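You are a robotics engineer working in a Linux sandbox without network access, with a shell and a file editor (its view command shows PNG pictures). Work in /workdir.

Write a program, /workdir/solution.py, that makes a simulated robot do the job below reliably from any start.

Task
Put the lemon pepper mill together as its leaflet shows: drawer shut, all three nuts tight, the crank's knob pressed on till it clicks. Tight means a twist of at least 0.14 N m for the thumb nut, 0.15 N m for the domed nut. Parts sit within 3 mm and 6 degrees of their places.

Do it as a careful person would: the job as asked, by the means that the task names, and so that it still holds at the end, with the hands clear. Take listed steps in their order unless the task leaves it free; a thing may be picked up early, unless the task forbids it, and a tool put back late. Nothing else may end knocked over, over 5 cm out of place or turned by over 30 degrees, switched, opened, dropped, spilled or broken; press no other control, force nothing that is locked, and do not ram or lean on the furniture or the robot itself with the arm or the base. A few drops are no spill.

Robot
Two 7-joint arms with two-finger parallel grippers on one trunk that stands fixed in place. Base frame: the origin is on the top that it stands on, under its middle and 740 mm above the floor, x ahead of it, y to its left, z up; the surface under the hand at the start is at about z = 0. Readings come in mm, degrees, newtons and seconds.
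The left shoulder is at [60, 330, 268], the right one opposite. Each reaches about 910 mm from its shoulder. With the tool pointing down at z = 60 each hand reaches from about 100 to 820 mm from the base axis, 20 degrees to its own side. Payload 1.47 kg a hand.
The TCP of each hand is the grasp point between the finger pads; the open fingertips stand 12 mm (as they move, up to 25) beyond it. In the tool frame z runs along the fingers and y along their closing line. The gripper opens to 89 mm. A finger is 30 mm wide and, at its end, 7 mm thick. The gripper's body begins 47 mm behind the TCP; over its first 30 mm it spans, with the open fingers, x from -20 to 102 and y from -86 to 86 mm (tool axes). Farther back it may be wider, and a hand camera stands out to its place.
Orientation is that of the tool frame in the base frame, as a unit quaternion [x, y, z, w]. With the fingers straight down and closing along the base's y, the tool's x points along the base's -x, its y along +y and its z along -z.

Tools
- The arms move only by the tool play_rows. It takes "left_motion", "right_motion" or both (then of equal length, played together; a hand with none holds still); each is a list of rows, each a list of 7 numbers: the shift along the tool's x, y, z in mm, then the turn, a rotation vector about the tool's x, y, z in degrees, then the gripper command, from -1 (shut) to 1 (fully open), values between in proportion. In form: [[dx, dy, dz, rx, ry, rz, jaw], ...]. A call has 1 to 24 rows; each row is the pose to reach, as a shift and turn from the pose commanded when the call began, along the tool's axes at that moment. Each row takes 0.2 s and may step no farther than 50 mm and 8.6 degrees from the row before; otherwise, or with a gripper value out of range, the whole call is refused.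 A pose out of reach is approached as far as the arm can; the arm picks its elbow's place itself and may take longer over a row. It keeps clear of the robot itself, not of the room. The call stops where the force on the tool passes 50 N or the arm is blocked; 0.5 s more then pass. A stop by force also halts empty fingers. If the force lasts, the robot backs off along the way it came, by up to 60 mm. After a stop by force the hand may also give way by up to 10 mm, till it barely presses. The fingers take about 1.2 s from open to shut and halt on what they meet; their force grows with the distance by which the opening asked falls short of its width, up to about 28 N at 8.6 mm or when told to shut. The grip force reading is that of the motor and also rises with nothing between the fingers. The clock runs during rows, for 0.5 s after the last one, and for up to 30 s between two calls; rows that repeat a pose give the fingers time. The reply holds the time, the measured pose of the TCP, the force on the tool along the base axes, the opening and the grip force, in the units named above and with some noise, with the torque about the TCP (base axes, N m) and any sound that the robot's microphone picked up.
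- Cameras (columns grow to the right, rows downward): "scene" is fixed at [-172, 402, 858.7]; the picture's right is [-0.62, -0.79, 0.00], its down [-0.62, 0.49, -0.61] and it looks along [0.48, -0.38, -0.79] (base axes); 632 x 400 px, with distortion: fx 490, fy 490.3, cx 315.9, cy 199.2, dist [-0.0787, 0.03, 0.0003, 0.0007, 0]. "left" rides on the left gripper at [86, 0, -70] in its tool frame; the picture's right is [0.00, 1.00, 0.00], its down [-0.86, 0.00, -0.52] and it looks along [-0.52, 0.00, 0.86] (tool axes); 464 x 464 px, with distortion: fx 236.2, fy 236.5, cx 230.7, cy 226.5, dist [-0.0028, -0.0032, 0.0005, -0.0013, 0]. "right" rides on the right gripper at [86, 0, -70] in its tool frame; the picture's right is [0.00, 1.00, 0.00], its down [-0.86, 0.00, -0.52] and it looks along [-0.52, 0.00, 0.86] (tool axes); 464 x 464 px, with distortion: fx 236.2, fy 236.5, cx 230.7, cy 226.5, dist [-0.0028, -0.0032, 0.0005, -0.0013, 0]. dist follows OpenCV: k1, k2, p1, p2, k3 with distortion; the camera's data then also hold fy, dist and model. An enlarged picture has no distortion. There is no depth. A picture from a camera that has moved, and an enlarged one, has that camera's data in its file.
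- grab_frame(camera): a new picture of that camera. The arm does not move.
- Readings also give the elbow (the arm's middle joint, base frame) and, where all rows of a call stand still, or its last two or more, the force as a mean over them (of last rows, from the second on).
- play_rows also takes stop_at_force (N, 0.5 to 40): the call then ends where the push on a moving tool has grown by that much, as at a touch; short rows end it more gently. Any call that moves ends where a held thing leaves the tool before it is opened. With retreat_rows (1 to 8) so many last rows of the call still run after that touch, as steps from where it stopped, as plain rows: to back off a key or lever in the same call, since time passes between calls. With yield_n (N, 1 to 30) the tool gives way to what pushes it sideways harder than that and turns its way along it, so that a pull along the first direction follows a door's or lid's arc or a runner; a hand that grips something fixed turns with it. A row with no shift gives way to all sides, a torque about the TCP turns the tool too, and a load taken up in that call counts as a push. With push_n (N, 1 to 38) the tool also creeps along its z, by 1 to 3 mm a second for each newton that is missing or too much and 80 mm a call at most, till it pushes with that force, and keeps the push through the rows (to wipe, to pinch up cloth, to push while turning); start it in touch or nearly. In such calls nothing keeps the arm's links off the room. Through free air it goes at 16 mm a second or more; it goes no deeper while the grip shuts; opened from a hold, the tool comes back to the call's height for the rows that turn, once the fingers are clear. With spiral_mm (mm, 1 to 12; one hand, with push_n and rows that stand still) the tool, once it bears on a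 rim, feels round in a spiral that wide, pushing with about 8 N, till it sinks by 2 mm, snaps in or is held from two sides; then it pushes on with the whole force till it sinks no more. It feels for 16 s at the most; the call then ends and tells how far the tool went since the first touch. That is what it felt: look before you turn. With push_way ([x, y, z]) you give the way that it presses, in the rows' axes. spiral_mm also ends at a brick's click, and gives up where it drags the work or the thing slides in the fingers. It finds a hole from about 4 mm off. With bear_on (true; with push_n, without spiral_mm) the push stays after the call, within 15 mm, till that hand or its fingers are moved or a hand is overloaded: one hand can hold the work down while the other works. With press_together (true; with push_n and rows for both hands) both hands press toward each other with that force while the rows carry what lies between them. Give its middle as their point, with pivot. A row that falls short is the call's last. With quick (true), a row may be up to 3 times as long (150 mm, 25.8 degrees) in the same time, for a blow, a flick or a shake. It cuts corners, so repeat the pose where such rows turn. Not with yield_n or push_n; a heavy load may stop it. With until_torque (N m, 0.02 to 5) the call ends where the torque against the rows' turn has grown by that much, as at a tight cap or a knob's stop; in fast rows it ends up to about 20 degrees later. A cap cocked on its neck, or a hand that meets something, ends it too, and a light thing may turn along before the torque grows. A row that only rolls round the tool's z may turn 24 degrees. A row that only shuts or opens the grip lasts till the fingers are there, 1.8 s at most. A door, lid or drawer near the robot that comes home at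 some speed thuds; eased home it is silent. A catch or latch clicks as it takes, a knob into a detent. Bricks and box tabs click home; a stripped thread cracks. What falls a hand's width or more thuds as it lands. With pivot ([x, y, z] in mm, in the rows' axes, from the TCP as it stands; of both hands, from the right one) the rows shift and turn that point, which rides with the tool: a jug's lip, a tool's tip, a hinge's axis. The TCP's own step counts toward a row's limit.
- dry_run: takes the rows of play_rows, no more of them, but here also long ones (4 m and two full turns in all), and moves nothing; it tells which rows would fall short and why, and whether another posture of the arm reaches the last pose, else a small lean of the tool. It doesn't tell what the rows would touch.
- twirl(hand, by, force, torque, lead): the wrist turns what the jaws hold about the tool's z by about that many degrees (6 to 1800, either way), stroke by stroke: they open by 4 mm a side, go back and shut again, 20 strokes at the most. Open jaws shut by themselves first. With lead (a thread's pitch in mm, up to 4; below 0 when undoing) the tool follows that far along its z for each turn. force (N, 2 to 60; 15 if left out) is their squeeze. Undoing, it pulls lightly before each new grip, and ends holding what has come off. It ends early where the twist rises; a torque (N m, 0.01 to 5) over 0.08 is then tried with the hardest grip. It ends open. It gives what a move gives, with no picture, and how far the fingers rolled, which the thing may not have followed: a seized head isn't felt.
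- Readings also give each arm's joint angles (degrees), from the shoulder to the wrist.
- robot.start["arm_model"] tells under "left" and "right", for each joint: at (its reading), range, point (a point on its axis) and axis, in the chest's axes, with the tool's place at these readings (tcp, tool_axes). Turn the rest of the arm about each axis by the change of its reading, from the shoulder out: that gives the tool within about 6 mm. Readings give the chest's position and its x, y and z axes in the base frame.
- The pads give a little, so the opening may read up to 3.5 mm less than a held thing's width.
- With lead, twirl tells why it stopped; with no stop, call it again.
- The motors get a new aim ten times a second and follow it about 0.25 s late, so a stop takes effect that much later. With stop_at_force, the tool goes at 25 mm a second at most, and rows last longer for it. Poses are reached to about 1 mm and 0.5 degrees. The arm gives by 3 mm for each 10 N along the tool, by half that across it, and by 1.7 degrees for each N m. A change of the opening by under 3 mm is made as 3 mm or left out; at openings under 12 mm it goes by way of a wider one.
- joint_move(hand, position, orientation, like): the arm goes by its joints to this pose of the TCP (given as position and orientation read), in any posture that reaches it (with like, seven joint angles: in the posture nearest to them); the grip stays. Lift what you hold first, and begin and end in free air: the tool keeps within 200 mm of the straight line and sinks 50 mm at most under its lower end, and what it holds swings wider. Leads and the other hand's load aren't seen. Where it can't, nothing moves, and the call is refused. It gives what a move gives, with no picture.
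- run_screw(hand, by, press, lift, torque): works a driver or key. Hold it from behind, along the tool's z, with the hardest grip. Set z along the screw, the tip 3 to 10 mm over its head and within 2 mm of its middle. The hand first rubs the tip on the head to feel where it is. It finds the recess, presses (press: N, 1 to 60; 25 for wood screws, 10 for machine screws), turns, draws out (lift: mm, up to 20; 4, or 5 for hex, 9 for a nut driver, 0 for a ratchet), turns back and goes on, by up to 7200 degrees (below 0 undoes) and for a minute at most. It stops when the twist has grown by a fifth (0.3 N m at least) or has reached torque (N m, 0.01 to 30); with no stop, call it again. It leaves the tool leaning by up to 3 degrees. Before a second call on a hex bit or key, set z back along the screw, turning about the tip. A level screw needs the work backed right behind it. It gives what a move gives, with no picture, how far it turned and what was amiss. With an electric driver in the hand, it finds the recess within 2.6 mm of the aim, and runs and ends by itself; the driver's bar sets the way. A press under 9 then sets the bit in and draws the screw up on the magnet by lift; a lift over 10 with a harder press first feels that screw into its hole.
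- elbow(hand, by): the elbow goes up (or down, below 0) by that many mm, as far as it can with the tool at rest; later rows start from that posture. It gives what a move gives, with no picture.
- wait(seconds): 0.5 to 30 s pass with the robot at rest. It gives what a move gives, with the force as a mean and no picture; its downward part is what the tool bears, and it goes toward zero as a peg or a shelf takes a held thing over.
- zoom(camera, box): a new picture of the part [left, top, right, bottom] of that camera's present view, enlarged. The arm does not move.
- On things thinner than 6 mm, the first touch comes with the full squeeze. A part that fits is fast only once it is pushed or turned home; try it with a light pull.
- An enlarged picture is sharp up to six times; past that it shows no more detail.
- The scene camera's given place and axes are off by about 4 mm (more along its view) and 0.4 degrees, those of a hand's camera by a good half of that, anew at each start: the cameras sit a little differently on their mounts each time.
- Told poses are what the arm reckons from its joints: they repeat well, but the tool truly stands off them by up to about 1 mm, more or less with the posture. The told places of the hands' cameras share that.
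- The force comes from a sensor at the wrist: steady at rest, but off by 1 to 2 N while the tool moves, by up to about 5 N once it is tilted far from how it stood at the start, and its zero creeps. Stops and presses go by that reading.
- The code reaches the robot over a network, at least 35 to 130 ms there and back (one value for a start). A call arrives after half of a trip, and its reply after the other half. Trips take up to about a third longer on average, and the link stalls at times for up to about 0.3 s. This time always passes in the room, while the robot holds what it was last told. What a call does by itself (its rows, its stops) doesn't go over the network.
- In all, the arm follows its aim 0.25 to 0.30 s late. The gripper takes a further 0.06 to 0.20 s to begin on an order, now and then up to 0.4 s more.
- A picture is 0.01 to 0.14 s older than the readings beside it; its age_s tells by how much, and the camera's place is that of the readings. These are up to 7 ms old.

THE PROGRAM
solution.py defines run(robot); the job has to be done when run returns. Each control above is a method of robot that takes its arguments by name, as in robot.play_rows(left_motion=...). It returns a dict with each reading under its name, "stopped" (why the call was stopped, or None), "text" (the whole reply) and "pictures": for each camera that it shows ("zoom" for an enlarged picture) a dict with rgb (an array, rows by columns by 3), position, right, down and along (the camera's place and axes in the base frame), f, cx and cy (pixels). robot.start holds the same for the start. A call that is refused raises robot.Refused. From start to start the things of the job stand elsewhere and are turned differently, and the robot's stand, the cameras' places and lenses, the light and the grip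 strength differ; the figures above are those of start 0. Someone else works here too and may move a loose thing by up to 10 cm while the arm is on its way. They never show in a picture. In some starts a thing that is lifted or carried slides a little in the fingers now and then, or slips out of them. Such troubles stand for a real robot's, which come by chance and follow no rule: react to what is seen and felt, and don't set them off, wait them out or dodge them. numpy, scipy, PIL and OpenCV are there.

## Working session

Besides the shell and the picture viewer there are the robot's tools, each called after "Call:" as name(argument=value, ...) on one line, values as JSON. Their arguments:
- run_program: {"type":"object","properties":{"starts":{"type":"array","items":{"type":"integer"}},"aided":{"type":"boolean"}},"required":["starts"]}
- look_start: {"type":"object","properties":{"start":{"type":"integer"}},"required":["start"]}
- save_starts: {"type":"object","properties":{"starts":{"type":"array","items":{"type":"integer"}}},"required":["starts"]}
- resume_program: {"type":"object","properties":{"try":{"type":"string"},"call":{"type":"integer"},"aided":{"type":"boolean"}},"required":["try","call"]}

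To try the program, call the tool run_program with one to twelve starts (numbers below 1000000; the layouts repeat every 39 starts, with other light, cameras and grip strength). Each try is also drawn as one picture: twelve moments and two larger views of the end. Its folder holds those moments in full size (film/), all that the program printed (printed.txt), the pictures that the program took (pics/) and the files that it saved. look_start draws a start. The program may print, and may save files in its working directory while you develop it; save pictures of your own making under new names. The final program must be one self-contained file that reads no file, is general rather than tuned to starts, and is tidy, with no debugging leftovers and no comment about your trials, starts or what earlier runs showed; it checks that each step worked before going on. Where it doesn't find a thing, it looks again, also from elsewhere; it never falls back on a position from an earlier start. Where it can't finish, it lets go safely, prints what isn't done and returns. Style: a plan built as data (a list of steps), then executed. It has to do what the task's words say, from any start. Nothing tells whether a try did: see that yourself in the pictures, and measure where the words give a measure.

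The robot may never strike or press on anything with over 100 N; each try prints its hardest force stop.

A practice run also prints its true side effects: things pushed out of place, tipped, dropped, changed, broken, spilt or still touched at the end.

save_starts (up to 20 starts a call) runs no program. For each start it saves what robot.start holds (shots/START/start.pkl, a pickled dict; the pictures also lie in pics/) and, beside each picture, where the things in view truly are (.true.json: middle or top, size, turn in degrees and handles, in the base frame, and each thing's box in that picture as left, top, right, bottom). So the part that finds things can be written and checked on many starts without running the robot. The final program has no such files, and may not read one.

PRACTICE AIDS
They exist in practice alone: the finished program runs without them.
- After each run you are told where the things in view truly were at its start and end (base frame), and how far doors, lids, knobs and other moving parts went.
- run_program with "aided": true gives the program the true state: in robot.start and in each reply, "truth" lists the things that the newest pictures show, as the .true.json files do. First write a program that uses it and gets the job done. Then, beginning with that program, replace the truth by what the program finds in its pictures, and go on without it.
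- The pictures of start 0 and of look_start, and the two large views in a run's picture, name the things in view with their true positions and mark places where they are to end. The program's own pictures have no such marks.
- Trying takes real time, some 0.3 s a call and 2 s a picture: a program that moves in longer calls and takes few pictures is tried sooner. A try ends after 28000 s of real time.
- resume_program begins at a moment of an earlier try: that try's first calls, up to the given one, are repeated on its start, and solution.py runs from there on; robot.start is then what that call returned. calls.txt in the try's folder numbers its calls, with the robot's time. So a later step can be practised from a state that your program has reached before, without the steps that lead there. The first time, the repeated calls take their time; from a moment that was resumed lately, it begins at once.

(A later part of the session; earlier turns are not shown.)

```bash
cd /workdir && cat src/50_hand.py; head -c 20000 src/60_bench.py
```

```text
# ---------------------------------------------------------------- a hand

FULL_OPENING = 89.0
CAMERA_MOUNT = Pose(np.array([85.6, 0.0, -70.0]), turned([0, -31.13, 0]) @ turned([0, 0, 90]))
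WRIST_BEHIND, WRIST_ASIDE = 247.0, 76.0
MOST_ROLL = 158.0


def fingertip(opening):
    """How far the fingertips stand beyond the TCP; they swing on links of 55 mm."""
    return float(np.sqrt(55 ** 2 - (opening / 2 - 8.9) ** 2) - 29.8)


@cache
def gripper_points(opening):
    """Points on the outside of the gripper and its camera, in the tool's frame."""
    half, tip = opening / 2, fingertip(opening)
    knuckle = 52 + 0.39 * opening
    blocks = [((-16, 16), (half, half + 7), (tip - 40, tip)),
              ((-9, 9), (half + 14, half + 14), (tip - 40, tip - 9)),
              ((-15, 15), (half + 18, half + 18), (tip - 50, tip - 39)),
              ((-7, 7), (half + 20, half + 36), (tip - 50, tip - 50)),
              ((-7, 7), (half + 36, knuckle), (-35 - 0.15 * opening,) * 2),
              ((-24, 24), (0, 51), (-40, -40)),
              ((-38, 38), (0, 51), (-110, -110)),
              ((-58, -34), (0, 16), (-78, -78)),
              ((-58, -58), (0, 16), (-118, -118)),
              ((40, 70), (0, 7), (-80, -80)),
              ((72, 100), (0, 15), (-54, -54)),
              ((107, 107), (0, 15), (-80, -70))]
    points = np.concatenate([
        np.stack(np.meshgrid(*[np.linspace(a, b, 1 + int(np.ceil((b - a) / 9))) for a, b in block]), -1).reshape(-1, 3)
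        for block in blocks] + [circle(0, 0, z, 48, 8, (0, 180))[:, 0] for z in (-160, -220, -290)])
    return np.concatenate([points, points * [1, -1, 1]])


class Hand:
    """One arm with its gripper and camera."""

    def __init__(self, robot, side):
        self.robot, self.side = robot, side
        self.model = robot.start["arm_model"][side]
        self.chest = np.array(robot.start["chest position"], float)
        self.shoulder = self.chest + self.model["point"][0]
        self.outward = np.sign(self.shoulder[1])
        self.lens = robot.start["pictures"][side]
        self.mount_error = np.zeros(6)
        self.table_tone = None
        self.jaw = 1.0
        self.load, self.hold, self.held = None, None, None       # a part, its hold, its pose in the tool's frame
        self.note(robot.start)

    # readings

    def note(self, reply, aim=None):
        """Take the readings of a reply, and keep track of the commanded pose, which is not among them."""
        def reading(name):
            return reply[f"{self.side}_{name}"]

        self.pose = Pose(np.array(reading("position"), float), Rotation.from_quat(reading("orientation")).as_matrix())
        self.force, self.torque = np.array(reading("force"), float), np.array(reading("torque"), float)
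        self.opening, self.joints = reading("gripper_width"), np.array(reading("joint angles"), float)
        self.stopped, self.text = reply["stopped"], reply["text"]
        trace(self)  # DEV
        if aim is None or self.stopped:
            self.aim, self.readings = self.pose, 1
        else:
            self.aim = aim

    def rest(self, seconds=0.5):
        self.note(self.robot.wait(seconds=seconds), self.aim)

    def twist(self):
        """The torque that resists a clockwise turn, as a mean of some readings."""
        readings = [self.torque[2]]
        for _ in range(2):
            self.rest()
            readings.append(self.torque[2])
        return float(np.mean(readings))

    # reach

    def shape(self):
        """Points on the outside of the gripper and of what it holds, in the tool's frame."""
        points = gripper_points(round(self.opening))
        return np.concatenate([points, self.held.carry(self.load.kind.contour())]) if self.load else points

    def roll_at(self, pose):
        """The angle of the last joint in the plain posture: 0 with the camera away from the shoulder."""
        return wrap(bearing(pose.carry([0, 0, -WRIST_BEHIND]) - self.shoulder) - 180 - pose.yaw)

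    def stretch_at(self, pose):
        """The distance from the shoulder to the wrist."""
        way = pose.carry([0, 0, -WRIST_BEHIND]) - self.shoulder
        along = way @ pose.axes[:, 2]
        return float(np.hypot(along, length(way - along * pose.axes[:, 2]) - WRIST_ASIDE))

    def reaches(self, *poses):
        return all(148 < self.stretch_at(pose) < 636 and abs(self.roll_at(pose)) < MOST_ROLL for pose in poses)

    def strain_at(self, pose):
        """A cost for coming near to the limits of the arm."""
        stretch = self.stretch_at(pose)
        return (self.roll_at(pose) / 120) ** 2 + max(0, stretch - 600, 180 - stretch) / 10

    def around(self, swing, distance, z):
        """The tool pointing down at a bearing and distance from the shoulder, the camera on its far side."""
        return pointing_down(*(self.shoulder + distance * heading(swing))[:2], z, swing - 180)

    def forward(self, joints):
        """The tool's pose at these joint angles, and its motion for each degree of each joint."""
        link, points, axes = Pose(self.chest, np.eye(3)), [], []
        for angle, zero, point, axis in zip(joints, self.model["at"], self.model["point"], self.model["axis"]):
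            points.append(link.carry(point))
            axes.append(link.axes @ axis)
            turn = turned(np.multiply(axis, angle - zero))
            link = link @ Pose(point - turn @ point, turn)
        tool = link @ Pose(np.array(self.model["tcp"]), np.array(self.model["tool_axes"]).T)
        return tool, np.vstack([np.radians(np.cross(axes, tool.at - np.array(points))).T, np.array(axes).T])

    def plain_posture(self, pose):
        """Joint angles for a pose with the elbow up and the arm in one upright plane."""
        sense = np.sign(self.model["axis"][0][2])
        joints = np.array([sense * bearing(pose.at - self.shoulder), -20, 0, 120, 0, 80, sense * self.roll_at(pose)])
        for _ in range(30):
            tool, motion = self.forward(joints)
            motion[:, 2] = 0
            error = np.concatenate([pose.at - tool.at, turn_of(pose.axes @ tool.axes.T)])
            step = motion.T @ np.linalg.solve(motion @ motion.T + 0.01 * np.eye(6), error)
            joints = joints + step * min(1.0, 15 / (np.abs(step).max() + 1e-9))
        return joints

    # motion

    def rows(self, poses):
        back = self.aim.inverse()
        steps = [back @ pose for pose in poses]
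        return {f"{self.side}_motion": [[*map(float, s.at), *map(float, turn_of(s.axes)), self.jaw] for s in steps]}

    def can_follow(self, poses):
        verdict = self.robot.dry_run(**self.rows(poses))["text"]
        if "fall short" in verdict: log('DRY', self.side, len(poses), ps(poses[-1]), 'stretch %.0f roll %.0f' % (self.stretch_at(poses[-1]), self.roll_at(poses[-1])), verdict.replace('\n', ' | '))  # DEV
        return "fall short" not in verdict

    def play(self, poses, **options):
        """One call through these poses, a row each."""
        self.note(self.robot.play_rows(**self.rows(poses), **options), None if "push_n" in options else poses[-1])

    def follow(self, corners, stride=36.0, turn=8.0, **options):
        """Go through the poses on straight lines. Returns False if the motion was stopped."""
        poses, last = [], self.aim
        for corner in corners:
            angle = length(turn_of(last.axes.T @ corner.axes))
            count = int(np.ceil(max(length(corner.at - last.at) / stride, angle / turn, 0.01)))
            poses += [last.toward(corner, (k + 1) / count) for k in range(count)]
            last = corner
        for first in range(0, len(poses), 24):
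            self.play(poses[first:first + 24], **options)
            if self.stopped:
                return False
            if length(self.pose.at - self.aim.at) > 12 or length(turn_of(self.pose.axes.T @ self.aim.axes)) > 4:
                self.aim, self.readings = self.pose, 1
                raise Trouble(f"the {self.side} arm fell short of its pose")
        return True

    def move(self, *corners, **options):
        """Go through free air."""
        if not self.follow(corners, **options):
            raise Trouble(f"the {self.side} hand was stopped: {self.stopped}")
        self.readings = min(self.readings + 1, 4)
        far = length(self.pose.at - self.aim.at) > 2
        self.aim = self.aim.toward(self.pose, 1 if far else 1 / self.readings)

    def settle(self, pose, within=0.35):
        """Come to rest as near to a pose as the joints' friction allows."""
        for attempt in range(6):
            self.move(*([pose.raised(1.5)] if attempt else []), pose, stride=12)
            if length((self.pose.at - pose.at)[:2]) < within:
                return

    def feel(self, pose, force=4.0, stride=4.0):
        """Go toward a pose till something is met. Returns whether something was."""
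        return not self.follow([pose], stride=stride, stop_at_force=force)

    def swing(self, pose):
        """Go to a pose in free air by the joints, ending in the plain posture."""
        quaternion = Rotation.from_matrix(pose.axes).as_quat()
        self.note(self.robot.joint_move(hand=self.side, position=pose.at.tolist(), orientation=quaternion.tolist(),
                                        like=self.plain_posture(pose).tolist()), pose)

    def open_to(self, opening):
        self.jaw = float(np.clip(2 * opening / FULL_OPENING - 1, -1, 1))
        self.play([self.aim])

    # pictures

    def hides(self, points):
        """Which of the points, in the tool's frame, lie in the fingers or the body of the gripper."""
        x, y, z = np.moveaxis(points, -1, 0)
        out, tip = np.abs(y) - self.opening / 2, fingertip(self.opening)
        return (np.abs(x) < 17) & (out > 1.5) & (out < 17 + (tip - z) / 3) & (z < tip + 1) | (np.abs(x) < 25) & (z < -39)

    def overview(self):
        """A picture of all that the camera sees before the fingers."""
        lens = self.lens
        half = 0.59 * lens["f"]
        return self.picture([lens["cx"] - half, 0, lens["cx"] + half, 2 * half])

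    def picture(self, box):
        """An enlarged picture of a part of the camera's view, taken at rest."""
        self.rest()
        reply = self.robot.zoom(camera=self.side, box=[float(side) for side in box])
        shot = reply["pictures"]["zoom"]
        axes = Rotation.from_matrix(np.array([shot["right"], shot["down"], shot["along"]]).T).as_matrix()
        told = Pose(self.pose.at + axes @ CAMERA_MOUNT.axes.T @ CAMERA_MOUNT.at, axes)
        keep(self, reply, told)  # DEV
        return View(shot, told, self.mount_error)

    def look_at(self, points, margin=10.0):
        """An enlarged picture of these points with a margin (mm) round them."""
        lens = self.lens
        size = min(lens["rgb"].shape[:2])
        seen = (self.pose @ CAMERA_MOUNT).inverse().carry(np.reshape(points, (-1, 3)))
        depth = np.maximum(seen[:, 2:], 20)
        pixels = [lens["cx"], lens["cy"]] + lens["f"] * seen[:, :2] / depth
        low, high = np.clip(pixels.min(0), 0, size), np.clip(pixels.max(0), 0, size)
        half = np.clip((high - low).max() / 2 + lens["f"] * margin / depth.mean(), size / 12, size / 2 - 8)
        middle = np.clip((low + high) / 2, half, size - half)
        return self.picture([*(middle - half), *(middle + half)])


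# ---------------------------------------------------------------- room to move

TALL = 400.0
POST = [(0, 0, 52, 50), (50, 0, 32, 108), (0, 0, 32, 108), (-50, 0, 32, 108), (0, 0, 25, TALL)]


def gap(points, discs, most=40.0):
    """The least distance of the points from the discs, up to a limit; below zero inside them."""
    points = points[points[:, 2] < discs[:, 3].max(initial=0) + most]
    reach = discs[:, 2:3] + most
    discs = discs[((discs[:, :2] + reach > points[:, :2].min(0, initial=1e6))
                   & (discs[:, :2] - reach < points[:, :2].max(0, initial=-1e6))).all(1)]
    beside = np.hypot(points[:, :1] - discs[:, 0], points[:, 1:2] - discs[:, 1]) - discs[:, 2]
    above = points[:, 2:] - discs[:, 3]
    return float(np.where((beside > 0) & (above > 0), np.hypot(beside, above), np.maximum(beside, above)).min(initial=most))


def rise_over(points, discs):
    """How far the points have to rise to pass well over the table and the discs."""
    discs = discs[discs[:, 3] < TALL]
    near = np.hypot(points[:, :1] - discs[:, 0], points[:, 1:2] - discs[:, 1]) < discs[:, 2] + 30
    return float((np.where(near, discs[:, 3], 0).max(1) - points[:, 2]).max() + 20)


@dataclass(frozen=True, eq=False)
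class Grasp:
    """A hold with the tool's pose for it and the pose from which it is approached, in the part's frame."""
    hold: Hold
    tool: Pose
    above: Pose
    cost: float


@cache
def grasps_of(kind, for_fitting=False):
    holds = [kind.hold] if for_fitting else [*kind.other_holds, kind.hold]
    leans = [0] if for_fitting or kind is BOX else [0, 15, 30, -15, -30]
    grasps = []
    for (rank, hold), lean in product(enumerate(holds), leans):
        along, across = heading(lean)[:2]
        tips = max(hold.tips, 2 + 9 * abs(across))
        for yaw in hold.yaws:
            tool = pointing_down(*hold.at, tips, yaw, lean) @ flat(-6 * np.sign(lean), 0, -fingertip(hold.width))
            grasps.append(Grasp(hold, tool, tool @ flat(z=(tips - kind.height - 14) / along), rank / 2 + abs(lean) / 10))
    return grasps


def viewpoints(part, yaws=ANY_YAW[::2]):
    """Tool poses from which the camera looks down at a part, more or less steeply."""
    middle = part.pose.carry(part.kind.edges[:, 0].mean(0))
    return [pointing_down(*middle, yaw) @ flat(*turned([0, -slant, 0]) @ [0, 0, -distance] - CAMERA_MOUNT.at)
            for yaw, slant, distance in product(yaws, (24, 17, 10, 3), (135, 175, 220, 280))]


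@dataclass(eq=False)
class Part:
    name: str
    kind: Kind
    pose: Pose = None
    fitted: bool = False           # it is in the mill
    missed: bool = False           # it was not seen where it should be

    @property
    def discs(self):
        return self.kind.discs_at(self.pose)


# ---------------------------------------------------------------- the bench

SURVEY = {"right": [(-10, 310), (20, 450), (35, 300), (45, 500), (75, 290)],
          "left": [(100, 330), (60, 300), (55, 540), (28, 470), (15, 300), (-5, 440), (-25, 300), (-35, 470), (-68, 290)]}


class Bench:
    """What is known of the table, and the moves of the hands over it. One hand works while the other is parked."""

    def __init__(self, robot, parts):
        self.robot, self.parts = robot, parts
        self.box = self.part("box")
        self.hands = [Hand(robot, side) for side in SURVEY]
        self.hand = None
        self.robot_discs = np.array(POST + [(*hand.shoulder[:2], radius, top) for hand in self.hands
                                            for radius, top in ((68, 14), (52, TALL))], float)
        self.clutter = np.zeros((0, 4))
        self.on_table = np.zeros(GRID.shape[:2], bool)
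        self.kept_free = np.zeros((0, 3))
< truncated lines 320-350 >
...]) - hand.shoulder)[:2] for pose in (start, goal)]
        first, last = (np.array([*wrist, pose.at[2], bearing(wrist), hand.roll_at(pose), pose.dip])
                       for wrist, pose in zip(wrists, (start, goal)))
        count = int(np.clip(np.abs((last - first) / [35, 35, 80, 8, 18, 10]).max(), 1, 18))
        poses = [start]
        for x, y, z, swing, roll, lean in np.linspace(first, last, count + 2)[1:-1]:
            wrist = hand.shoulder + max(230, np.hypot(x, y)) * heading(swing)
            for post in (np.zeros(3), self.other(hand).shoulder):
                if abs(wrist[1] - post[1]) < 170:
                    wrist[0] = max(wrist[0], post[0] + np.sqrt(170 ** 2 - (wrist[1] - post[1]) ** 2))
            pose = pointing_down(*wrist, bearing(wrist - hand.shoulder) - 180 - roll, lean) @ flat(z=WRIST_BEHIND)
            poses.append(pose.at_height(z))
        points, discs = hand.shape(), self.obstacles()
        heights = np.array([pose.at[2] + max(0, rise_over(pose.carry(points), discs)) for pose in poses])
        needs = np.pad([z * (z > pose.at[2]) for z, pose in zip(heights, poses)], 1)
        heights = np.max([heights, needs[:-2], needs[2:]], axis=0)
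        heights = np.minimum(np.maximum.accumulate(heights), np.maximum.accumulate(heights[::-1])[::-1])
        return [pose.at_height(z) for pose, z in zip(poses, heights)] + [goal]

    def travel(self, goal, *then):
        """Go to a goal, if the arm can do that and go on from there. Returns whether it can."""
        route = self.route(goal)
        if not self.hand.can_follow(route + list(then)):
            return False
        self.hand.move(*route)
        return True

    def go_to_best(self, choices):
        """Travel to the cheapest choice (cost, hand, poses, ...) that an arm can follow, and return it."""
        choices = sorted(choices, key=lambda choice: choice[0] + 2 * (choice[1] is not self.hand))
        for hand in dict.fromkeys(choice[1] for choice in choices):
            self.use(hand)
            for choice in [choice for choice in choices if choice[1] is hand][:25]:
                if self.travel(*choice[2]):
                    return choice
        return None

    def use(self, hand):
        """Park the working hand behind the robot and bring out this one."""
        if hand is self.hand:
            return
        if self.hand and self.hand is not self.helper:
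            self.park(self.hand)
        self.hand = hand
        if hand is not self.helper:
            for swing, distance in ((80, 380), (20, 330)):
                hand.swing(hand.around(hand.outward * swing, distance, TALL))

    def park(self, hand):
        if hand is self.hand:
            hand.move(*self.route(hand.around(hand.outward * 20, 330, TALL)))
        for swing, distance in ((80, 380), (140, 450)):
            hand.swing(hand.around(hand.outward * swing, distance, TALL))

    def clear_the_view(self):
        for hand in self.hands:
            hand.move(hand.aim.at_height(TALL))
        for hand in self.hands:
            turn = hand.outward * max(0, 20 - hand.outward * bearing(hand.aim.at - hand.shoulder))
            pivot = flat(*hand.shoulder)
            hand.move(*[pivot @ flat(yaw=share * turn) @ pivot.inverse() @ hand.aim for share in np.linspace(0.2, 1, 5)])
        for hand in self.hands:
            self.park(hand)

    # looking

    def survey(self):
        """Pictures of the whole table from above, from other places each time."""
        shift, views = (0, 12, -8)[self.surveys % 3], {}
        self.surveys += 1
        for hand in self.hands:
            self.use(hand)
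            hand.open_to(FULL_OPENING)
            views[hand] = [hand.overview() for swing, distance in SURVEY[hand.side]
                           if self.travel(hand.around(swing - hand.outward * shift, distance + 3 * shift, 350))]
            hand.table_tone = tone_of_table(views[hand])
            for view in views[hand]:
                tell_table(view, hand.table_tone)
        return views

    def find(self, views, part, within=True):
        """Look for a part in the views wherever no other one is. Returns whether it was found."""
        others = [other.discs for other in self.parts if other.pose and not other.missed and other is not part
                  and not other.fitted]
        pose = find(views, part.kind, within & ~cells_near(np.concatenate([self.robot_discs[:1], *others]), 6))
        if pose and part is self.box and part.pose and abs(wrap(pose.yaw - part.pose.yaw)) > 90:
            pose = pose @ flat(0, 4, 0, 180)
        if pose:
            self.update(part, pose)
        return pose is not None

    def find_again(self, part):
        """Look for a part round its last place, and then everywhere."""
        hand = self.hand
        way = part.pose.at - hand.shoulder
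        distance = np.clip(length(way[:2]), 330, 540)
        hand.open_to(FULL_OPENING)
        views = [hand.overview() for aside, farther in ((-100, 0), (100, 0), (0, -70))
                 if self.travel(hand.around(bearing(way) + np.degrees(aside / distance), distance + farther, 330))]
        for view in views:
            tell_table(view, hand.table_tone)
        if not (views and self.find(views, part, np.linalg.norm(GRID - part.pose.at[:2], axis=2) < 170)
                or self.find(sum(self.survey().values(), []), part)):
            raise Trouble(f"the {part.name} is nowhere to be seen")

    def update(self, part, pose):
        """Note a part's pose. What is in the mill goes with the box."""
        if part is self.box:
            for other in self.parts:
                if other.fitted:
                    other.pose = pose @ part.pose.inverse() @ other.pose
        part.pose, part.missed = pose, False

    def calibrate(self, hand):
        """Find how the camera sits on a hand from pictures of the box, if the hand can come over it."""
        box = self.box.pose
        poses = [pointing_down(*box.at[:2], z, bearing(box.at - hand.shoulder) - 180 - roll) @ flat(aside)
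                 for roll, z, aside in ((-110, 160, 0), (-40, 230, -20), (30, 150, 30), (110, 190, -10))]
        if not hand.reaches(*poses):
            return
        self.use(hand)
        views = [hand.look_at(box.carry(BOX.edges)) for pose in poses if self.travel(pose)]
        fits = [fit_mount(views, BOX.edges, guess) for guess in (box, box @ flat(0, 4, 0, 180))] if len(views) > 2 else []
        error, pose, quality = max(fits, key=lambda fitted: fitted[2], default=(None, None, 0))
        log('calibrated', hand.side, error, pose and ps(pose), [f[2] for f in fits])  # DEV
        if quality < 0.6:
            raise Trouble("the box is not clearly seen")
        hand.mount_error, self.box.pose = error, pose

    def hidden(self, points, tool, parts):
        """Which of the points the camera cannot see from a pose of the working hand, past it and past these parts."""
        hand, camera = self.hand, tool @ CAMERA_MOUNT
        sight = points[:, None] + np.linspace(0.015, 0.85, 60)[:, None] * (camera.at - points[:, None])
        seen = camera.inverse().carry(points)
        hidden = hand.hides(tool.inverse().carry(sight)).any(1) | (np.abs(seen[:, :2]) > 0.9 * seen[:, 2:]).any(1)
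        for part in parts:
            pose = tool @ hand.held if part is hand.load else part.pose
            x, y, z = np.moveaxis(pose.inverse().carry(sight), -1, 0)[..., None]
            middle_x, middle_y, radius, top = np.array(part.kind.discs).T
            hidden |= ((np.hypot(x - middle_x, y - middle_y) < radius + 1) & (z > -1) & (z < top)).any((1, 2))
        return hidden

    def look_from(self, poses, part):
        """Bring the working hand to that of the poses which gives the best view of a part."""
        hand, discs, shape = self.hand, self.obstacles(), self.hand.shape()
        edges = part.pose.carry(part.kind.edges[::6, 0])
        points = np.concatenate([edges + 5 * heading(way) for way in range(0, 360, 90)])

        def cost(pose):
            return (hand.strain_at(pose) + length(pose.at - hand.aim.at) / 100
                    + length(pose.carry(CAMERA_MOUNT.at) - points.mean(0)) / 50
                    + 20 * self.hidden(points, pose, [hand.load] if hand.load else []).mean())

        if not self.go_to_best([(cost(pose), hand, [pose]) for pose in poses
                                if hand.reaches(pose) and gap(pose.carry(shape), discs) > 12]):
            raise Trouble(f"the camera cannot be brought over the {part.name}")

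    def sight(self, part, reach=5.0):
        """The pose of a part near its known one, from a close picture; None if it is not seen there."""
        hand, guesses = self.hand, []
        if hand.load:
            hand.load.pose = hand.pose @ hand.held
        others = [other for other in self.parts if other.pose and other is not part]
        for twist in (0, -18, 18, -36, 36) if part.kind is SHAFT else (0,):
            guess = part.pose @ flat(yaw=twist)
            edges = part.kind.edges_from((guess.inverse() @ hand.pose @ CAMERA_MOUNT).at)
            hidden = self.hidden(guess.carry(edges[:, 0]), hand.pose, others)
            guesses.append((edges[~hidden] if hidden.mean() < 0.8 else edges, guess))
        view = hand.look_at(part.pose.carry(guesses[0][0]), 6 + reach)
        fits = [fit_upright(view, part.kind, edges, guess, reach) for edges, guess in guesses]
        pose, quality = max(fits, key=lambda fitted: fitted[1])
        note_fit(view, part, guesses[[f[0] for f in fits].index(pose)][0], pose, quality)  # DEV
        return pose if quality > 0.55 else None

    def measure(self, part, reach=5.0):
        """Measure a part from close by. Returns how far off its known pose it is, at the most."""
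        pose = self.sight(part, reach)
        if pose is None:
            part.missed = True
            raise Trouble(f"the {part.name} is not where it was")
        points = part.kind.contour()
        moved = np.linalg.norm(pose.carry(points) - part.pose.carry(points), axis=1).max()
        self.update(part, pose)
        return moved

    # taking and putting down

    def ways_to_take(self, pose, offers, discs):
        """The choices among the offers (hand, grasp) for which there is room at a part's pose."""
        choices = []
        for hand, grasp in offers:
            tool, above, hold = pose @ grasp.tool, pose @ grasp.above, grasp.hold
            if hand.reaches(tool, above):
                room = gap(tool.carry(gripper_points(hold.width + hold.spare)), discs)
                if room > 2.5:
                    choices.append((grasp.cost + hand.strain_at(tool) + 50 / room, hand, [above, tool], grasp))
        return choices

    def take(self, part, offers):
        """Pick a part up by one of the offers (hand, grasp). Returns False if none can be used."""
        for _ in range(4):
            choice = self.go_to_best(self.ways_to_take(part.pose, offers, self.obstacles(part)))
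            if choice is None:
                return False
            _, hand, _, grasp = choice
            log('take', part.name, hand.side, grasp.hold.at, 'lean %.0f' % grasp.tool.dip, 'cost %.1f' % choice[0])  # DEV
            hand.open_to(grasp.hold.width + grasp.hold.spare)
            if self.measure(part) < 4:
                break
        hand.move(part.pose @ grasp.above)
        if hand.feel((part.pose @ grasp.tool).raised(1.5), 5):
            part.missed = True
            raise Trouble(f"the fingers met something on their way to the {part.name}")
        hand.settle(part.pose @ grasp.tool, 0.6)
        hand.open_to(0)
        if not -6 < hand.opening - grasp.hold.width < 2 or hand.opening < 1:
            part.missed = True
            raise Trouble(f"the fingers did not close on the {part.name} as they should")
        self.measure(part, 2.5)
        hand.load, hand.hold, hand.held = part, grasp.hold, hand.pose.inverse() @ part.pose
        hand.move(hand.aim @ flat(z=-15), stride=10)
        return True

    def check_load(self):
        """Make sure that the part in the hand is still as it was taken."""
        hand, part = self.hand, self.hand.load
        pose = self.sight(part, 2.5)
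        if pose is None or length(pose.at - (hand.pose @ hand.held).at) > 1.2:
            raise Trouble(f"the {part.name} has slipped in the fingers")
        hand.held = hand.pose.inverse() @ pose

    def let_go(self):
        hand, part, hold = self.hand, self.hand.load, self.hand.hold
        hand.open_to(hold.width + min(hold.spare, 12))
        hand.load = None
        hand.move(hand.pose @ flat(z=hold.tips - part.kind.height - 16), stride=10)

    def put_down(self, pose):
        """Set the part in the hand on the table. Returns False if the arm cannot bring it there."""
        hand, part = self.hand, self.hand.load
        tool = pose @ hand.held.inverse()
        if not self.travel(tool.raised(20), tool):
            return False
        if not hand.feel(tool.raised(4), 4, 3) and not hand.feel(tool.raised(-5), 4, 1):
            raise Trouble(f"there is no table under the {part.name}")
        part.pose = pose
        self.let_go()
        self.measure(part)
        return True

    def free_places(self, part, useful):
        """Poses on the table to which the hand can bring the part that it holds, the best first."""
        hand, discs, here = self.hand, self.obstacles(part), self.hand.pose @ self.hand.held
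        taken = cells_near(discs, 0) | cells_near(np.insert(self.kept_free, 2, 8, axis=1), 0) | ~self.on_table
        room = cv2.distanceTransform((~taken).astype(np.uint8), cv2.DIST_L2, 3) * CELL
        spots = GRID[50:200:5, 50:-50:5].reshape(-1, 2)
        places = []
        for turn in range(0, 360, 30):
            points = spots[:, None] + flat(yaw=here.yaw + turn).carry(part.kind.contour())[:, :2]
            free = room[tuple(np.round((points - GRID[0, 0]) / CELL).astype(int).T)].min(0)
            cost = 900 / np.clip(free, 1, 70) + np.linalg.norm(spots - here.at[:2], axis=1) / 40 + abs(wrap(turn)) / 60
            places += [(c, *spot, here.yaw + turn) for c, spot in zip(cost[free > 12], spots[free > 12])]
        fingers = gripper_points(hand.hold.width + hand.hold.spare)
        for _, x, y, yaw in sorted(places):
            pose = flat(x, y, 0, yaw)
            tool = pose @ hand.held.inverse()
            if hand.strain_at(tool) < 1.5 and gap(tool.carry(fingers), discs) > 8 and useful(pose):
                yield pose

    def put_aside(self, useful=lambda pose: True):
        part = self.hand.load
        if not any(self.put_down(pose) for pose, _ in zip(self.free_places(part, useful), range(20))):
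            raise Trouble(f"there is no free place for the {part.name}")

    def any_grasp(self, kind):
        return list(product(self.hands, grasps_of(kind)))

    def take_anyhow(self, part, offers):
        """Pick a part up; if others are in the way, put those aside first."""
        if self.take(part, off
```

```bash
cd /workdir && sed -n 80,125p src/60_bench.py; echo ......; tail -c +19950 src/60_bench.py
```

```text
        self.robot, self.parts = robot, parts
        self.box = self.part("box")
        self.hands = [Hand(robot, side) for side in SURVEY]
        self.hand = None
        self.robot_discs = np.array(POST + [(*hand.shoulder[:2], radius, top) for hand in self.hands
                                            for radius, top in ((68, 14), (52, TALL))], float)
        self.clutter = np.zeros((0, 4))
        self.on_table = np.zeros(GRID.shape[:2], bool)
        self.kept_free = np.zeros((0, 3))
        self.helper = None
        self.surveys = 0

    def part(self, name):
        return next(part for part in self.parts if part.name == name)

    def other(self, hand):
        return self.hands[hand is self.hands[0]]

    def loose_parts(self):
        return [part for part in self.parts if not part.fitted and part is not self.box]

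    def obstacles(self, *without):
        discs = [part.discs for part in self.parts if part.pose and part not in without and part is not self.hand.load]
        if self.helper:
            points = self.helper.pose.carry(gripper_points(0))
            discs.append(np.insert(points, 2, 4.0, axis=1))
        return np.concatenate([self.robot_discs, self.clutter, *discs])

    def stands_on_table(self, points):
        cells = np.round((points[:, :2] - GRID[0, 0]) / CELL).astype(int)
        return (cells >= 0).all() and (cells < GRID.shape[:2]).all() and self.on_table[tuple(cells.T)].all()

    # moving through free air

    def route(self, goal):
        """Poses that lead the working hand round the robot and over all else to a goal."""
        hand, start = self.hand, self.hand.aim
        if length(goal.at - start.at) < 8 and length(turn_of(start.axes.T @ goal.axes)) < 8:
            return [goal]
        wrists = [(pose.carry([0, 0, -WRIST_BEHIND]) - hand.shoulder)[:2] for pose in (start, goal)]
        first, last = (np.array([*wrist, pose.at[2], bearing(wrist), hand.roll_at(pose), pose.dip])
                       for wrist, pose in zip(wrists, (start, goal)))
        count = int(np.clip(np.abs((last - first) / [35, 35, 80, 8, 18, 10]).max(), 1, 18))
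        poses = [start]
        for x, y, z, swing, roll, lean in np.linspace(first, last, count + 2)[1:-1]:
            wrist = hand.shoulder + max(230, np.hypot(x, y)) * heading(swing)
......
hose aside first."""
        if self.take(part, offers):
            return
        others = [other for other in self.loose_parts() if other is not part]
        for other in sorted(others, key=lambda other: length(other.pose.at - part.pose.at))[:3]:
            if self.ways_to_take(part.pose, offers, self.obstacles(part, other)) and self.take(other, self.any_grasp(other.kind)):
                self.put_aside(lambda pose: length(pose.at - part.pose.at) > 150)
                if self.take(part, offers):
                    return
        raise Trouble(f"no hand can get at the {part.name}")

    def recover(self):
        """After some trouble: free the hands, and find again what was missed."""
        hand, part = self.hand, self.hand.load
        hand.rest()
        hand.aim = hand.pose
        if part and hand.opening > max(1, hand.hold.width - 7):
            self.put_aside()
        else:
            if part:
                part.pose, part.missed, hand.load = flat(*hand.pose.at[:2]), True, None
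            hand.open_to(hand.opening + 10)
            hand.move(hand.aim @ flat(z=-30), stride=10)
        if any(part.missed and part.fitted for part in self.parts):
            self.box.missed = True
        for part in self.parts:
            if part.missed and not part.fitted:
                self.find_again(part)
            part.missed = False
```

```bash
cd /workdir && cat src/70_steps.py
```

```text
# ---------------------------------------------------------------- getting ready

def look_round(bench, step):
    """Find every part and map what else stands on the table."""
    if bench.hand is None:
        bench.clear_the_view()
    for part in bench.parts:
        part.pose = None
    seen_by = bench.survey()
    views = sum(seen_by.values(), [])
    if not bench.find(views, bench.box):
        raise Trouble("the mill box is nowhere to be seen")
    bench.on_table, bench.clutter = map_table(views, np.concatenate([bench.robot_discs, bench.box.discs]))
    for hand in bench.hands[::-1]:
        bench.calibrate(hand)
        for view in seen_by[hand]:
            view.correct(hand.mount_error)
    missing = [part.name for part in bench.loose_parts() if not bench.find(views, part)]
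    if missing:
        raise Trouble("not seen: " + ", ".join(missing))
    bench.on_table, bench.clutter = map_table(views, np.concatenate([bench.robot_discs] + [p.discs for p in bench.parts]))


DRAWER_SHUT = flat(0, -48, 8)
DRAWER_OUT = 86.0                  # from here on the drawer is over the ledge before the box's mouth


def pushing_pose(out, yaw):
    """The pose of the shut fingers on the drawer's knob, in the box's frame."""
    return pointing_down(0, -90 - out, 38, yaw)


@cache
def work_space(yaw):
    """Tool poses for the work on the mill, and the points that the hand sweeps then, in the box's frame."""
    at_drawer = DRAWER_SHUT @ flat(0, -DRAWER_OUT - 10)
    tools = [(at_drawer @ pointing_down(*DRAWER.hold.at, 30, yaw), 70), (pointing_down(0, -68, 38, yaw), 70),
             (pushing_pose(50, yaw), 0)]
    points = [tool.carry(gripper_points(opening))[::3] for tool, opening in tools]
    points += [BOX.contour(), at_drawer.carry(DRAWER.contour())]
    points += [circle(x, 0, z, radius, 24)[:, 0] for x in (-62, 72) for z, radius in ((90, 32), (130, 66), (160, 110))]
    return [tool for tool, _ in tools], np.concatenate(points)


def site_cost(bench, site, yaw):
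    """What it costs to build the mill at a site, and the parts that are in the way there."""
    tools, space = work_space(yaw)
    tools, space, studs = [site @ tool for tool in tools], site.carry(space), site.carry([[-62, 0, 0], [72, 0, 0]])
    workers = [hand for hand in bench.hands if all(hand.strain_at(tool) < 1.5 for tool in tools)
               and all(245 < length((stud - hand.shoulder)[:2]) < 640 for stud in studs)
               and 330 < length((site.at - bench.other(hand).shoulder)[:2]) < 870]
    if (not workers or not bench.stands_on_table(site.carry(BOX.contour(5)))
            or gap(space, bench.robot_discs) < 20 or gap(space, bench.clutter) < 10):
        return np.inf, []
    in_way = [part for part in bench.loose_parts()
              if gap(site.carry(BOX.contour(20)) if part.kind is DRAWER else space, part.discs) < 6]
    mill = np.concatenate([BOX.discs_at(site), [(*site.at[:2], 30, 160)]])
    for part in bench.loose_parts():
        if part not in in_way and gap(part.pose.carry(part.kind.contour()), mill, 80) < 80:
            discs = np.concatenate([mill, bench.robot_discs, bench.clutter])
            if not any(bench.ways_to_take(part.pose, [offer], discs) for offer in bench.any_grasp(part.kind)):
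                in_way.append(part)
    return 3.0 * len(in_way), in_way


def choose_site(bench):
    """The pose for the box that needs the least moving, the tool's yaw at the drawer, and the parts in the way."""
    box = bench.box.pose
    sites = [(0.0, box)] + sorted(
        ((4 + np.hypot(x, y) / 100 + abs(turn) / 180, flat(box.at[0] + x, box.at[1] + y, 0, box.yaw + turn))
         for x, y, turn in product(range(-120, 121, 30), range(-180, 181, 30), range(-180, 180, 15))),
        key=lambda site: site[0])
    grasps = [(hand, grasp) for _, hand, _, grasp in
              bench.ways_to_take(box, bench.any_grasp(BOX), np.concatenate([bench.robot_discs, bench.clutter]))]
    stuck = [part for part in bench.loose_parts() if not any(
        bench.ways_to_take(part.pose, [offer], bench.obstacles(part)) for offer in bench.any_grasp(part.kind))]
    best = (np.inf,)
    for (effort, site), yaw in product(sites, DRAWER.hold.yaws):
        if effort >= best[0]:
            break
        offers = [(hand, grasp) for hand, grasp in grasps if hand.strain_at(site @ grasp.tool) < 1.6]
        if offers or site is box:
            cost, in_way = site_cost(bench, site, yaw)
            if effort + cost < best[0] and not set(in_way) & set(stuck):
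                best = (effort + cost, site, yaw, in_way, offers)
    if len(best) == 1:
        raise Trouble("there is no room to build the mill")
    return best[1:]


def make_room(bench, step):
    """Clear the space before the box's mouth, and move or turn the box if that is needed."""
    site, yaw, in_way, offers = choose_site(bench)
    log('site', ps(site), 'from', ps(bench.box.pose), yaw, [p.name for p in in_way])  # DEV
    stays = site is bench.box.pose
    space = work_space(yaw)[1]
    bench.kept_free = np.concatenate([site.carry(space[space[:, 2] < 110]), site.carry(np.array(BOX.discs)[:, :3])])
    for part in in_way:
        bench.take_anyhow(part, bench.any_grasp(part.kind))
        bench.put_aside()
    if not stays:
        bench.take_anyhow(bench.box, offers)
        if not bench.put_down(site):
            raise Trouble("the box cannot be brought to its place")


# ---------------------------------------------------------------- fitting the parts

def seats_for(bench, hand, part, held, seat, rise):
    """The choices for bringing a held part to a seat, in any turn in which it fits there."""
    hold, discs = part.kind.hold, bench.obstacles(part)
    for turn in range(0, 360, int(part.kind.symmetry) or 15):
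        tool = seat @ flat(yaw=turn) @ held.inverse()
        if hand.reaches(tool, tool.raised(rise)):
            room = gap(tool.raised(4).carry(gripper_points(hold.width + 12)), discs)
            if room > 4:
                yield hand.strain_at(tool) + 30 / room, hand, [tool.raised(rise), tool], turn


def bring(bench, part, base, seat, rise):
    """Fetch a part and hold it over its seat on a base part. Returns the seat, turned as the part is to go on."""
    offers = [(hand, grasp) for hand, grasp in product(bench.hands, grasps_of(part.kind, True)) if hand.mount_error.any()
              and any(seats_for(bench, hand, part, grasp.tool.inverse(), base.pose @ seat, rise))]
    if not offers:
        raise Trouble(f"no hand can bring the {part.name} to its place")
    if not bench.take(part, offers):
        bench.take_anyhow(part, bench.any_grasp(part.kind))
        discs = bench.obstacles(part)
        bench.put_aside(lambda pose: any(choice[0] < 5 for choice in bench.ways_to_take(pose, offers, discs)))
        if not bench.take(part, offers):
            raise Trouble(f"the {part.name} cannot be taken in a way that fits")
    choice = bench.go_to_best(seats_for(bench, bench.hand, part, bench.hand.held, base.pose @ seat, rise))
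    if choice is None:
        raise Trouble(f"the arm cannot bring the {part.name} to its place")
    bench.look_from([bench.hand.aim, *viewpoints(base, [bench.hand.aim.yaw])], base)
    bench.measure(base, 3.0)
    bench.hand.move(*bench.route(choice[2][0]))
    bench.check_load()
    return seat @ flat(yaw=choice[3])


def slide_in(bench, step):
    """Lay the drawer on the ledge before the box's mouth and slide it in as far as the fingers can go."""
    part = bench.part(step.part)
    bring(bench, part, bench.box, DRAWER_SHUT @ flat(0, -DRAWER_OUT - 10), 110)
    hand, shut = bench.hand, bench.box.pose @ DRAWER_SHUT

    def tool(out, z):
        return shut @ flat(0, -out, z) @ hand.held.inverse()

    if hand.feel(tool(DRAWER_OUT + 10, 2.5)):
        raise Trouble("something is in the way before the box")
    hand.settle(tool(DRAWER_OUT, 2.5))
    landed = hand.feel(tool(DRAWER_OUT, -4), 3, 0.4)
    z = (shut.inverse() @ hand.pose @ hand.held).at[2] + 0.9
    if landed:
        hand.settle(tool(DRAWER_OUT, z))
    if not landed or hand.feel(tool(DRAWER_OUT - 8, z), 3, 0.5) or hand.feel(tool(39, z - 0.3), 4, 2):
        hand.move(tool(DRAWER_OUT + 10, z), stride=4)
        raise Trouble("the drawer does not go into the box's mouth")
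    part.pose, part.fitted = shut @ flat(0, -39), True
    bench.let_go()


def push_shut(bench, step):
    """Push the drawer home with the shut fingers."""
    part, box, discs = bench.part(step.part), bench.box, bench.obstacles()
    choices = [(hand.strain_at(tool), hand, [tool.raised(50), tool], yaw)
               for hand, yaw in product(bench.hands, DRAWER.hold.yaws) for tool in [box.pose @ pushing_pose(50, yaw)]
               if hand.reaches(tool, box.pose @ pushing_pose(0, yaw)) and gap(tool.carry(gripper_points(0)), discs) > 4]
    choice = bench.go_to_best(choices)
    if choice is None:
        raise Trouble("no hand can get before the drawer")
    hand, yaw = bench.hand, choice[3]
    hand.open_to(0)
    if hand.feel(box.pose @ pushing_pose(50, yaw)):
        raise Trouble("something is in the way before the drawer")
    met = hand.feel(box.pose @ pushing_pose(4, yaw), 4, 2) or hand.feel(box.pose @ pushing_pose(-5, yaw), 3, 0.5)
    end = hand.pose
    hand.move(hand.aim.shifted(box.pose.axes @ [0, -10, 0]), stride=5)
    bench.look_from(viewpoints(box, [hand.aim.yaw]), box)
    bench.measure(box)
    out = pushing_pose(0, yaw).at[1] - box.pose.inverse().carry(end.at)[1]
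    log('drawer out', out, met)  # DEV
    if not met or abs(out + 2) > 2.5:
        raise Trouble("the drawer is not shut")
    part.pose = box.pose @ DRAWER_SHUT


def set_on(bench, step):
    """Lower a part onto its seat, feeling round for the hole if it is caught on the way."""
    part, base = bench.part(step.part), bench.part(step.base)
    seat = bring(bench, part, base, step.seat, step.mouth + 45)
    hand, seat = bench.hand, base.pose @ seat
    seat = flat(*seat.carry([0, 0, step.mouth]) - step.mouth * UP, seat.yaw)
    tool = seat @ hand.held.inverse()

    def height():
        return (hand.pose @ hand.held).at[2] - seat.at[2]

    hand.move(tool.raised(step.mouth + 10))
    hand.settle(tool.raised(step.mouth + 2.5))
    met = hand.feel(tool.raised(step.mouth - 4), 3.5, 0.7)
    for _ in range(3):
        met = met or hand.feel(hand.aim.at_height(tool.at[2] - 5), 3.5, 1.5 if step.mouth > 15 else 0.7)
        log('height', height(), met)  # DEV
        if not met or height() < 1.5:
            break
        hand.play([hand.aim] * 3, push_n=3, spiral_mm=3)
        met = height() < 1.5
    if not met or not -5 < height() < 1.5:
        hand.move(hand.aim.at_height(tool.at[2] + step.mouth + 15), stride=4)
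        raise Trouble(f"the {part.name} does not go onto its seat")
    part.pose, part.fitted = flat(*(hand.pose @ hand.held).at[:2], seat.at[2], seat.yaw), True
    bench.let_go()
    if part.kind is CRANK:
        measure_crank(bench)
    elif bench.measure(part, 3.0) > 3:
        raise Trouble(f"the {part.name} does not sit in its place")


def measure_crank(bench, anywhere=False):
    """Measure which way the crank on the shaft points and how far it droops, from both of its sides."""
    crank, hand, views, edges = bench.part("crank"), bench.hand, [], []
    on_top = [part for part in (bench.part("domed nut"), bench.part("knob")) if part.fitted]
    if anywhere:
        sweep = Part(crank.name, replace(CRANK, edges=circle(0, 0, 10, 82, 72)), flat(*crank.pose.at))
        bench.look_from(viewpoints(sweep), sweep)
        view = hand.look_at(sweep.pose.carry(sweep.kind.edges))
        arm = CRANK.edges[CRANK.edges[:, 0, 0] > 20]
        crank.pose = max((fit_pose([view], [arm], sweep.pose @ flat(yaw=turn) @ pitched(3), (1, 1, 0, 0, 2, 6), 6.0)
                          for turn in range(0, 360, 6)), key=lambda fitted: fitted[1])[0]
    yaws = [crank.pose.yaw + turn for turn in (0, 45, 90, 135, 180, 225, 270, 315)]
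    for side in (-50, 50):
        bench.look_from([pose.shifted(side * crank.pose.axes[:, 1]) for pose in viewpoints(crank, yaws)], crank)
        edges.append(CRANK.edges[~bench.hidden(crank.pose.carry(CRANK.edges[:, 0]), hand.pose, on_top)])
        views.append(hand.look_at(crank.pose.carry(CRANK.edges)))
        yaws = [hand.aim.yaw]
    pose, quality = fit_pose(views, edges, crank.pose, (1, 1, 0.5, 0, 4, 4), 5.0)
    note_fit(views[1], crank, edges[1], pose, quality)  # DEV
    if quality < 0.45:
        bench.box.missed = True
        raise Trouble("the crank is not seen on the shaft")
    crank.pose = pose


# ---------------------------------------------------------------- turning the nuts

STROKE = 65.0                      # a nut is turned this far to either side
THREAD_PITCH = 1.0


def reach_round(bench, nut, hands):
    """Bring open fingers round a nut, with room for strokes to both sides. Returns the middle pose of a stroke."""
    hold, discs = nut.kind.hold, bench.obstacles(nut)
    choices = []
    for hand, yaw in product(hands, ANY_YAW):
        middle = pointing_down(*nut.pose.at + (hold.tips + fingertip(hold.width)) * UP, bench.box.pose.yaw + yaw)
        sweep = [middle @ flat(yaw=turn) for turn in np.linspace(-STROKE, STROKE, 9)]
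        if hand.mount_error.any() and hand.reaches(*sweep) and abs(hand.roll_at(middle)) < MOST_ROLL - STROKE:
            room = min(gap(pose.raised(8).carry(gripper_points(hold.width + 8)), discs) for pose in sweep)
            if room > 0:
                choices.append((hand.strain_at(middle) + 20 / (room + 1), hand, [middle.raised(32), sweep[0], middle, sweep[-1]]))
    choice = bench.go_to_best(choices)
    if choice is None:
        raise Trouble(f"no hand can turn the {nut.name}")
    hand, middle = bench.hand, choice[2][2]
    hand.open_to(hold.width + 8)
    bench.measure(nut, 3.0)
    middle = pointing_down(*nut.pose.at[:2], middle.at[2], middle.yaw)
    hand.move(middle.raised(20))
    if hand.feel(middle.raised(1.5)):
        raise Trouble(f"the fingers met something on their way to the {nut.name}")
    hand.settle(middle)
    return middle


def grip(hand, nut):
    hand.open_to(0)
    if abs(hand.opening - nut.kind.hold.width + 2) > 4:
        raise Trouble(f"the fingers did not close on the {nut.name} as they should")


def stroke(hand, nut, start, end, turn=13):
    """Grip a nut in one pose and turn it to another. Returns whether it began to resist."""
    hand.move(start, turn=23)
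    grip(hand, nut)
    free = hand.follow([end], turn=turn, until_torque=0.07)
    if not free and "torque" not in hand.stopped:
        raise Trouble(f"turning the {nut.name} was stopped: {hand.stopped}")
    hand.open_to(nut.kind.hold.width + 8)
    return not free


def wrench(hand, nut, start, torque):
    """Grip a nut and turn it in small steps till it resists with a torque. Returns the most that was measured."""
    hand.move(start, turn=23)
    idle, most = hand.twist(), 0.0
    grip(hand, nut)
    for turn in np.arange(4, 2 * STROKE - 20, 4):
        hand.follow([start @ flat(yaw=turn)], turn=2.1)
        if hand.torque[2] - idle > 0.6 * torque:
            most = max(most, hand.twist() - idle)
        if most > torque:
            break
    log('wrench', nut.name, turn, most, idle)  # DEV
    hand.open_to(nut.kind.hold.width + 8)
    return most


def tighten(bench, step):
    """Run a nut down in quick strokes till it is snug, then turn it on till it holds well over its torque."""
    nut, seat = bench.part(step.part), bench.part(step.base).pose @ step.seat
    middle = reach_round(bench, nut, [hand for hand in bench.hands if hand is not bench.helper])
    hand = bench.hand
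    for _ in range(32):
        sink = min(2 * STROKE / 360 * THREAD_PITCH, nut.pose.at[2] - seat.at[2])
        start, end = middle @ flat(yaw=-STROKE), middle @ flat(0, 0, sink, STROKE)
        if stroke(hand, nut, start, end) and wrench(hand, nut, start, 1.35 * step.torque) > 1.12 * step.torque:
            break
        middle, nut.pose = middle.raised(-sink), nut.pose.raised(-sink)
    else:
        raise Trouble(f"the {nut.name} does not come tight")
    hand.move(hand.aim.raised(32), stride=10)
    nut.pose = nut.pose.at_height(seat.at[2])
    if bench.measure(nut, 3.0) > 2:
        raise Trouble(f"the {nut.name} is not down on its seat")


def hold_crank(bench, step):
    """Put the shut fingers of one hand in the crank's way, so that the shaft cannot turn with its nut."""
    axis, discs = bench.part("shaft").pose.at_height(128).at, bench.obstacles()
    choices = []
    for hand, aside, lean in product(bench.hands, range(-75, 76, 15), (60, 50)):
        toward, turner = bearing(axis - hand.shoulder) + aside, bench.other(hand)
        tool = pointing_down(*axis - 58 * heading(toward), toward, lean) @ flat(z=-fingertip(0))
        outside = tool.shifted(-50 * heading(toward))
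        distance = length((axis - turner.shoulder)[:2])
        if hand.reaches(tool, outside) and turner.mount_error.any() and 245 < distance < 660:
            room = min(gap(pose.carry(gripper_points(0)), discs) for pose in (tool, outside))
            if room > 8:
                cost = hand.strain_at(tool) + 30 / room + abs(abs(aside) - 45) / 30 + abs(distance - 400) / 50
                choices.append((cost, hand, [outside, tool]))
    choice = bench.go_to_best(choices)
    if choice is None:
        raise Trouble("no hand can get beside the crank")
    bench.hand.open_to(0)
    if bench.hand.feel(choice[2][1]):
        raise Trouble("the fingers met something on their way to the crank")
    bench.helper = bench.hand


def free_crank(bench, step):
    """Take the hand that held the crank away."""
    if bench.helper:
        bench.use(bench.helper)
        bench.hand.move(bench.hand.pose @ flat(z=-50), stride=5)
        bench.helper = None


def turn_crank(bench, step):
    """Turn the shaft by its nut, the way that tightens, till the crank stands as the leaflet shows it."""
    nut, crank = bench.part(step.part), bench.part("crank")
    hands = [hand for hand in bench.hands if hand.mount_error.any()]
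    bench.use(min(hands, key=lambda hand: abs(length((nut.pose.at - hand.shoulder)[:2]) - 420) - 120 * (hand is bench.hand)))
    for _ in range(4):
        measure_crank(bench, anywhere=True)
        left = (crank.pose.yaw - bench.box.pose.yaw + 20) % 360 - 20
        if abs(left) < 1.5:
            return
        middle = reach_round(bench, nut, [bench.hand])
        count = int(np.ceil(abs(left) / 2 / STROKE))
        for _ in range(count):
            stroke(bench.hand, nut, middle @ flat(yaw=-left / count / 2), middle @ flat(yaw=left / count / 2), 8)
        bench.hand.move(bench.hand.aim.raised(32), stride=10)
        crank.pose = flat(*crank.pose.at, bench.box.pose.yaw)
    raise Trouble("the crank does not come round")


# ---------------------------------------------------------------- the knob

def press_on(bench, step):
    """Press on the knob with the shut fingers till it clicks."""
    knob, discs = bench.part(step.part), bench.obstacles(bench.part(step.part))
    tools = [pointing_down(*knob.pose.carry([0, 0, KNOB.height + fingertip(0)]), bench.box.pose.yaw + yaw) for yaw in (0, 180)]
    choice = bench.go_to_best([(hand.strain_at(tool), hand, [tool.raised(15), tool]) for hand, tool in product(bench.hands, tools)
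                               if hand.reaches(tool) and gap(tool.carry(gripper_points(0)), discs) > 8])
    if choice is None:
        raise Trouble("no hand can get over the knob")
    hand, above = bench.hand, choice[2][0]
    hand.open_to(0)
    clicked = False
    if hand.feel(above.raised(-25), 3, 1):
        for force in (10, 18, 22, 26, 30):
            hand.play([hand.aim] * 7, push_n=force)
            clicked = "snap" in hand.text or "click" in hand.text
            if clicked:
                break
    hand.move(above, stride=4)
    if not clicked:
        raise Trouble("the knob has not clicked")


def level_crank(bench, step):
    """Lift the crank by its knob till it is level; that also shows that the knob is fast."""
    knob, crank, hold = bench.part(step.part), bench.part("crank"), KNOB.hold
    for _ in range(3):
        measure_crank(bench)
        knob.pose = crank.pose @ step.seat
        lift = step.seat.at[0] * np.sin(np.radians(crank.pose.dip))
        if abs(crank.pose.dip) < 1.5:
            return
        upright = flat(*knob.pose.carry([0, 0, 22]) - 22 * UP, knob.pose.yaw)
        choice = bench.go_to_best(bench.ways_to_take(upright, [(bench.hand, grasp) for grasp in grasps_of(KNOB, True)[::12]],
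                                                     bench.obstacles(knob, crank)))
        if choice is None:
            raise Trouble("no hand can get at the knob")
        hand, (above, tool) = bench.hand, choice[2]
        hand.open_to(hold.width + hold.spare)
        if hand.feel(tool):
            raise Trouble("the fingers met something on their way to the knob")
        hand.open_to(0)
        level = bench.box.pose @ flat(0, 0, 126) @ step.seat @ upright.inverse() @ tool
        hand.feel(level.raised(1), 6, 0.7)
        hand.open_to(hold.width + hold.spare)
        hand.move(above.raised(lift), stride=10)
    if abs(crank.pose.dip) > 5:
        raise Trouble("the crank droops")


def stand_back(bench, step):
    """Put down what is still held, and take the hands away from the work."""
    if bench.hand.load:
        bench.put_aside()
    free_crank(bench, step)
    hand = bench.hand
    hand.move(*bench.route(hand.around(hand.outward * 20, 330, TALL)))
```

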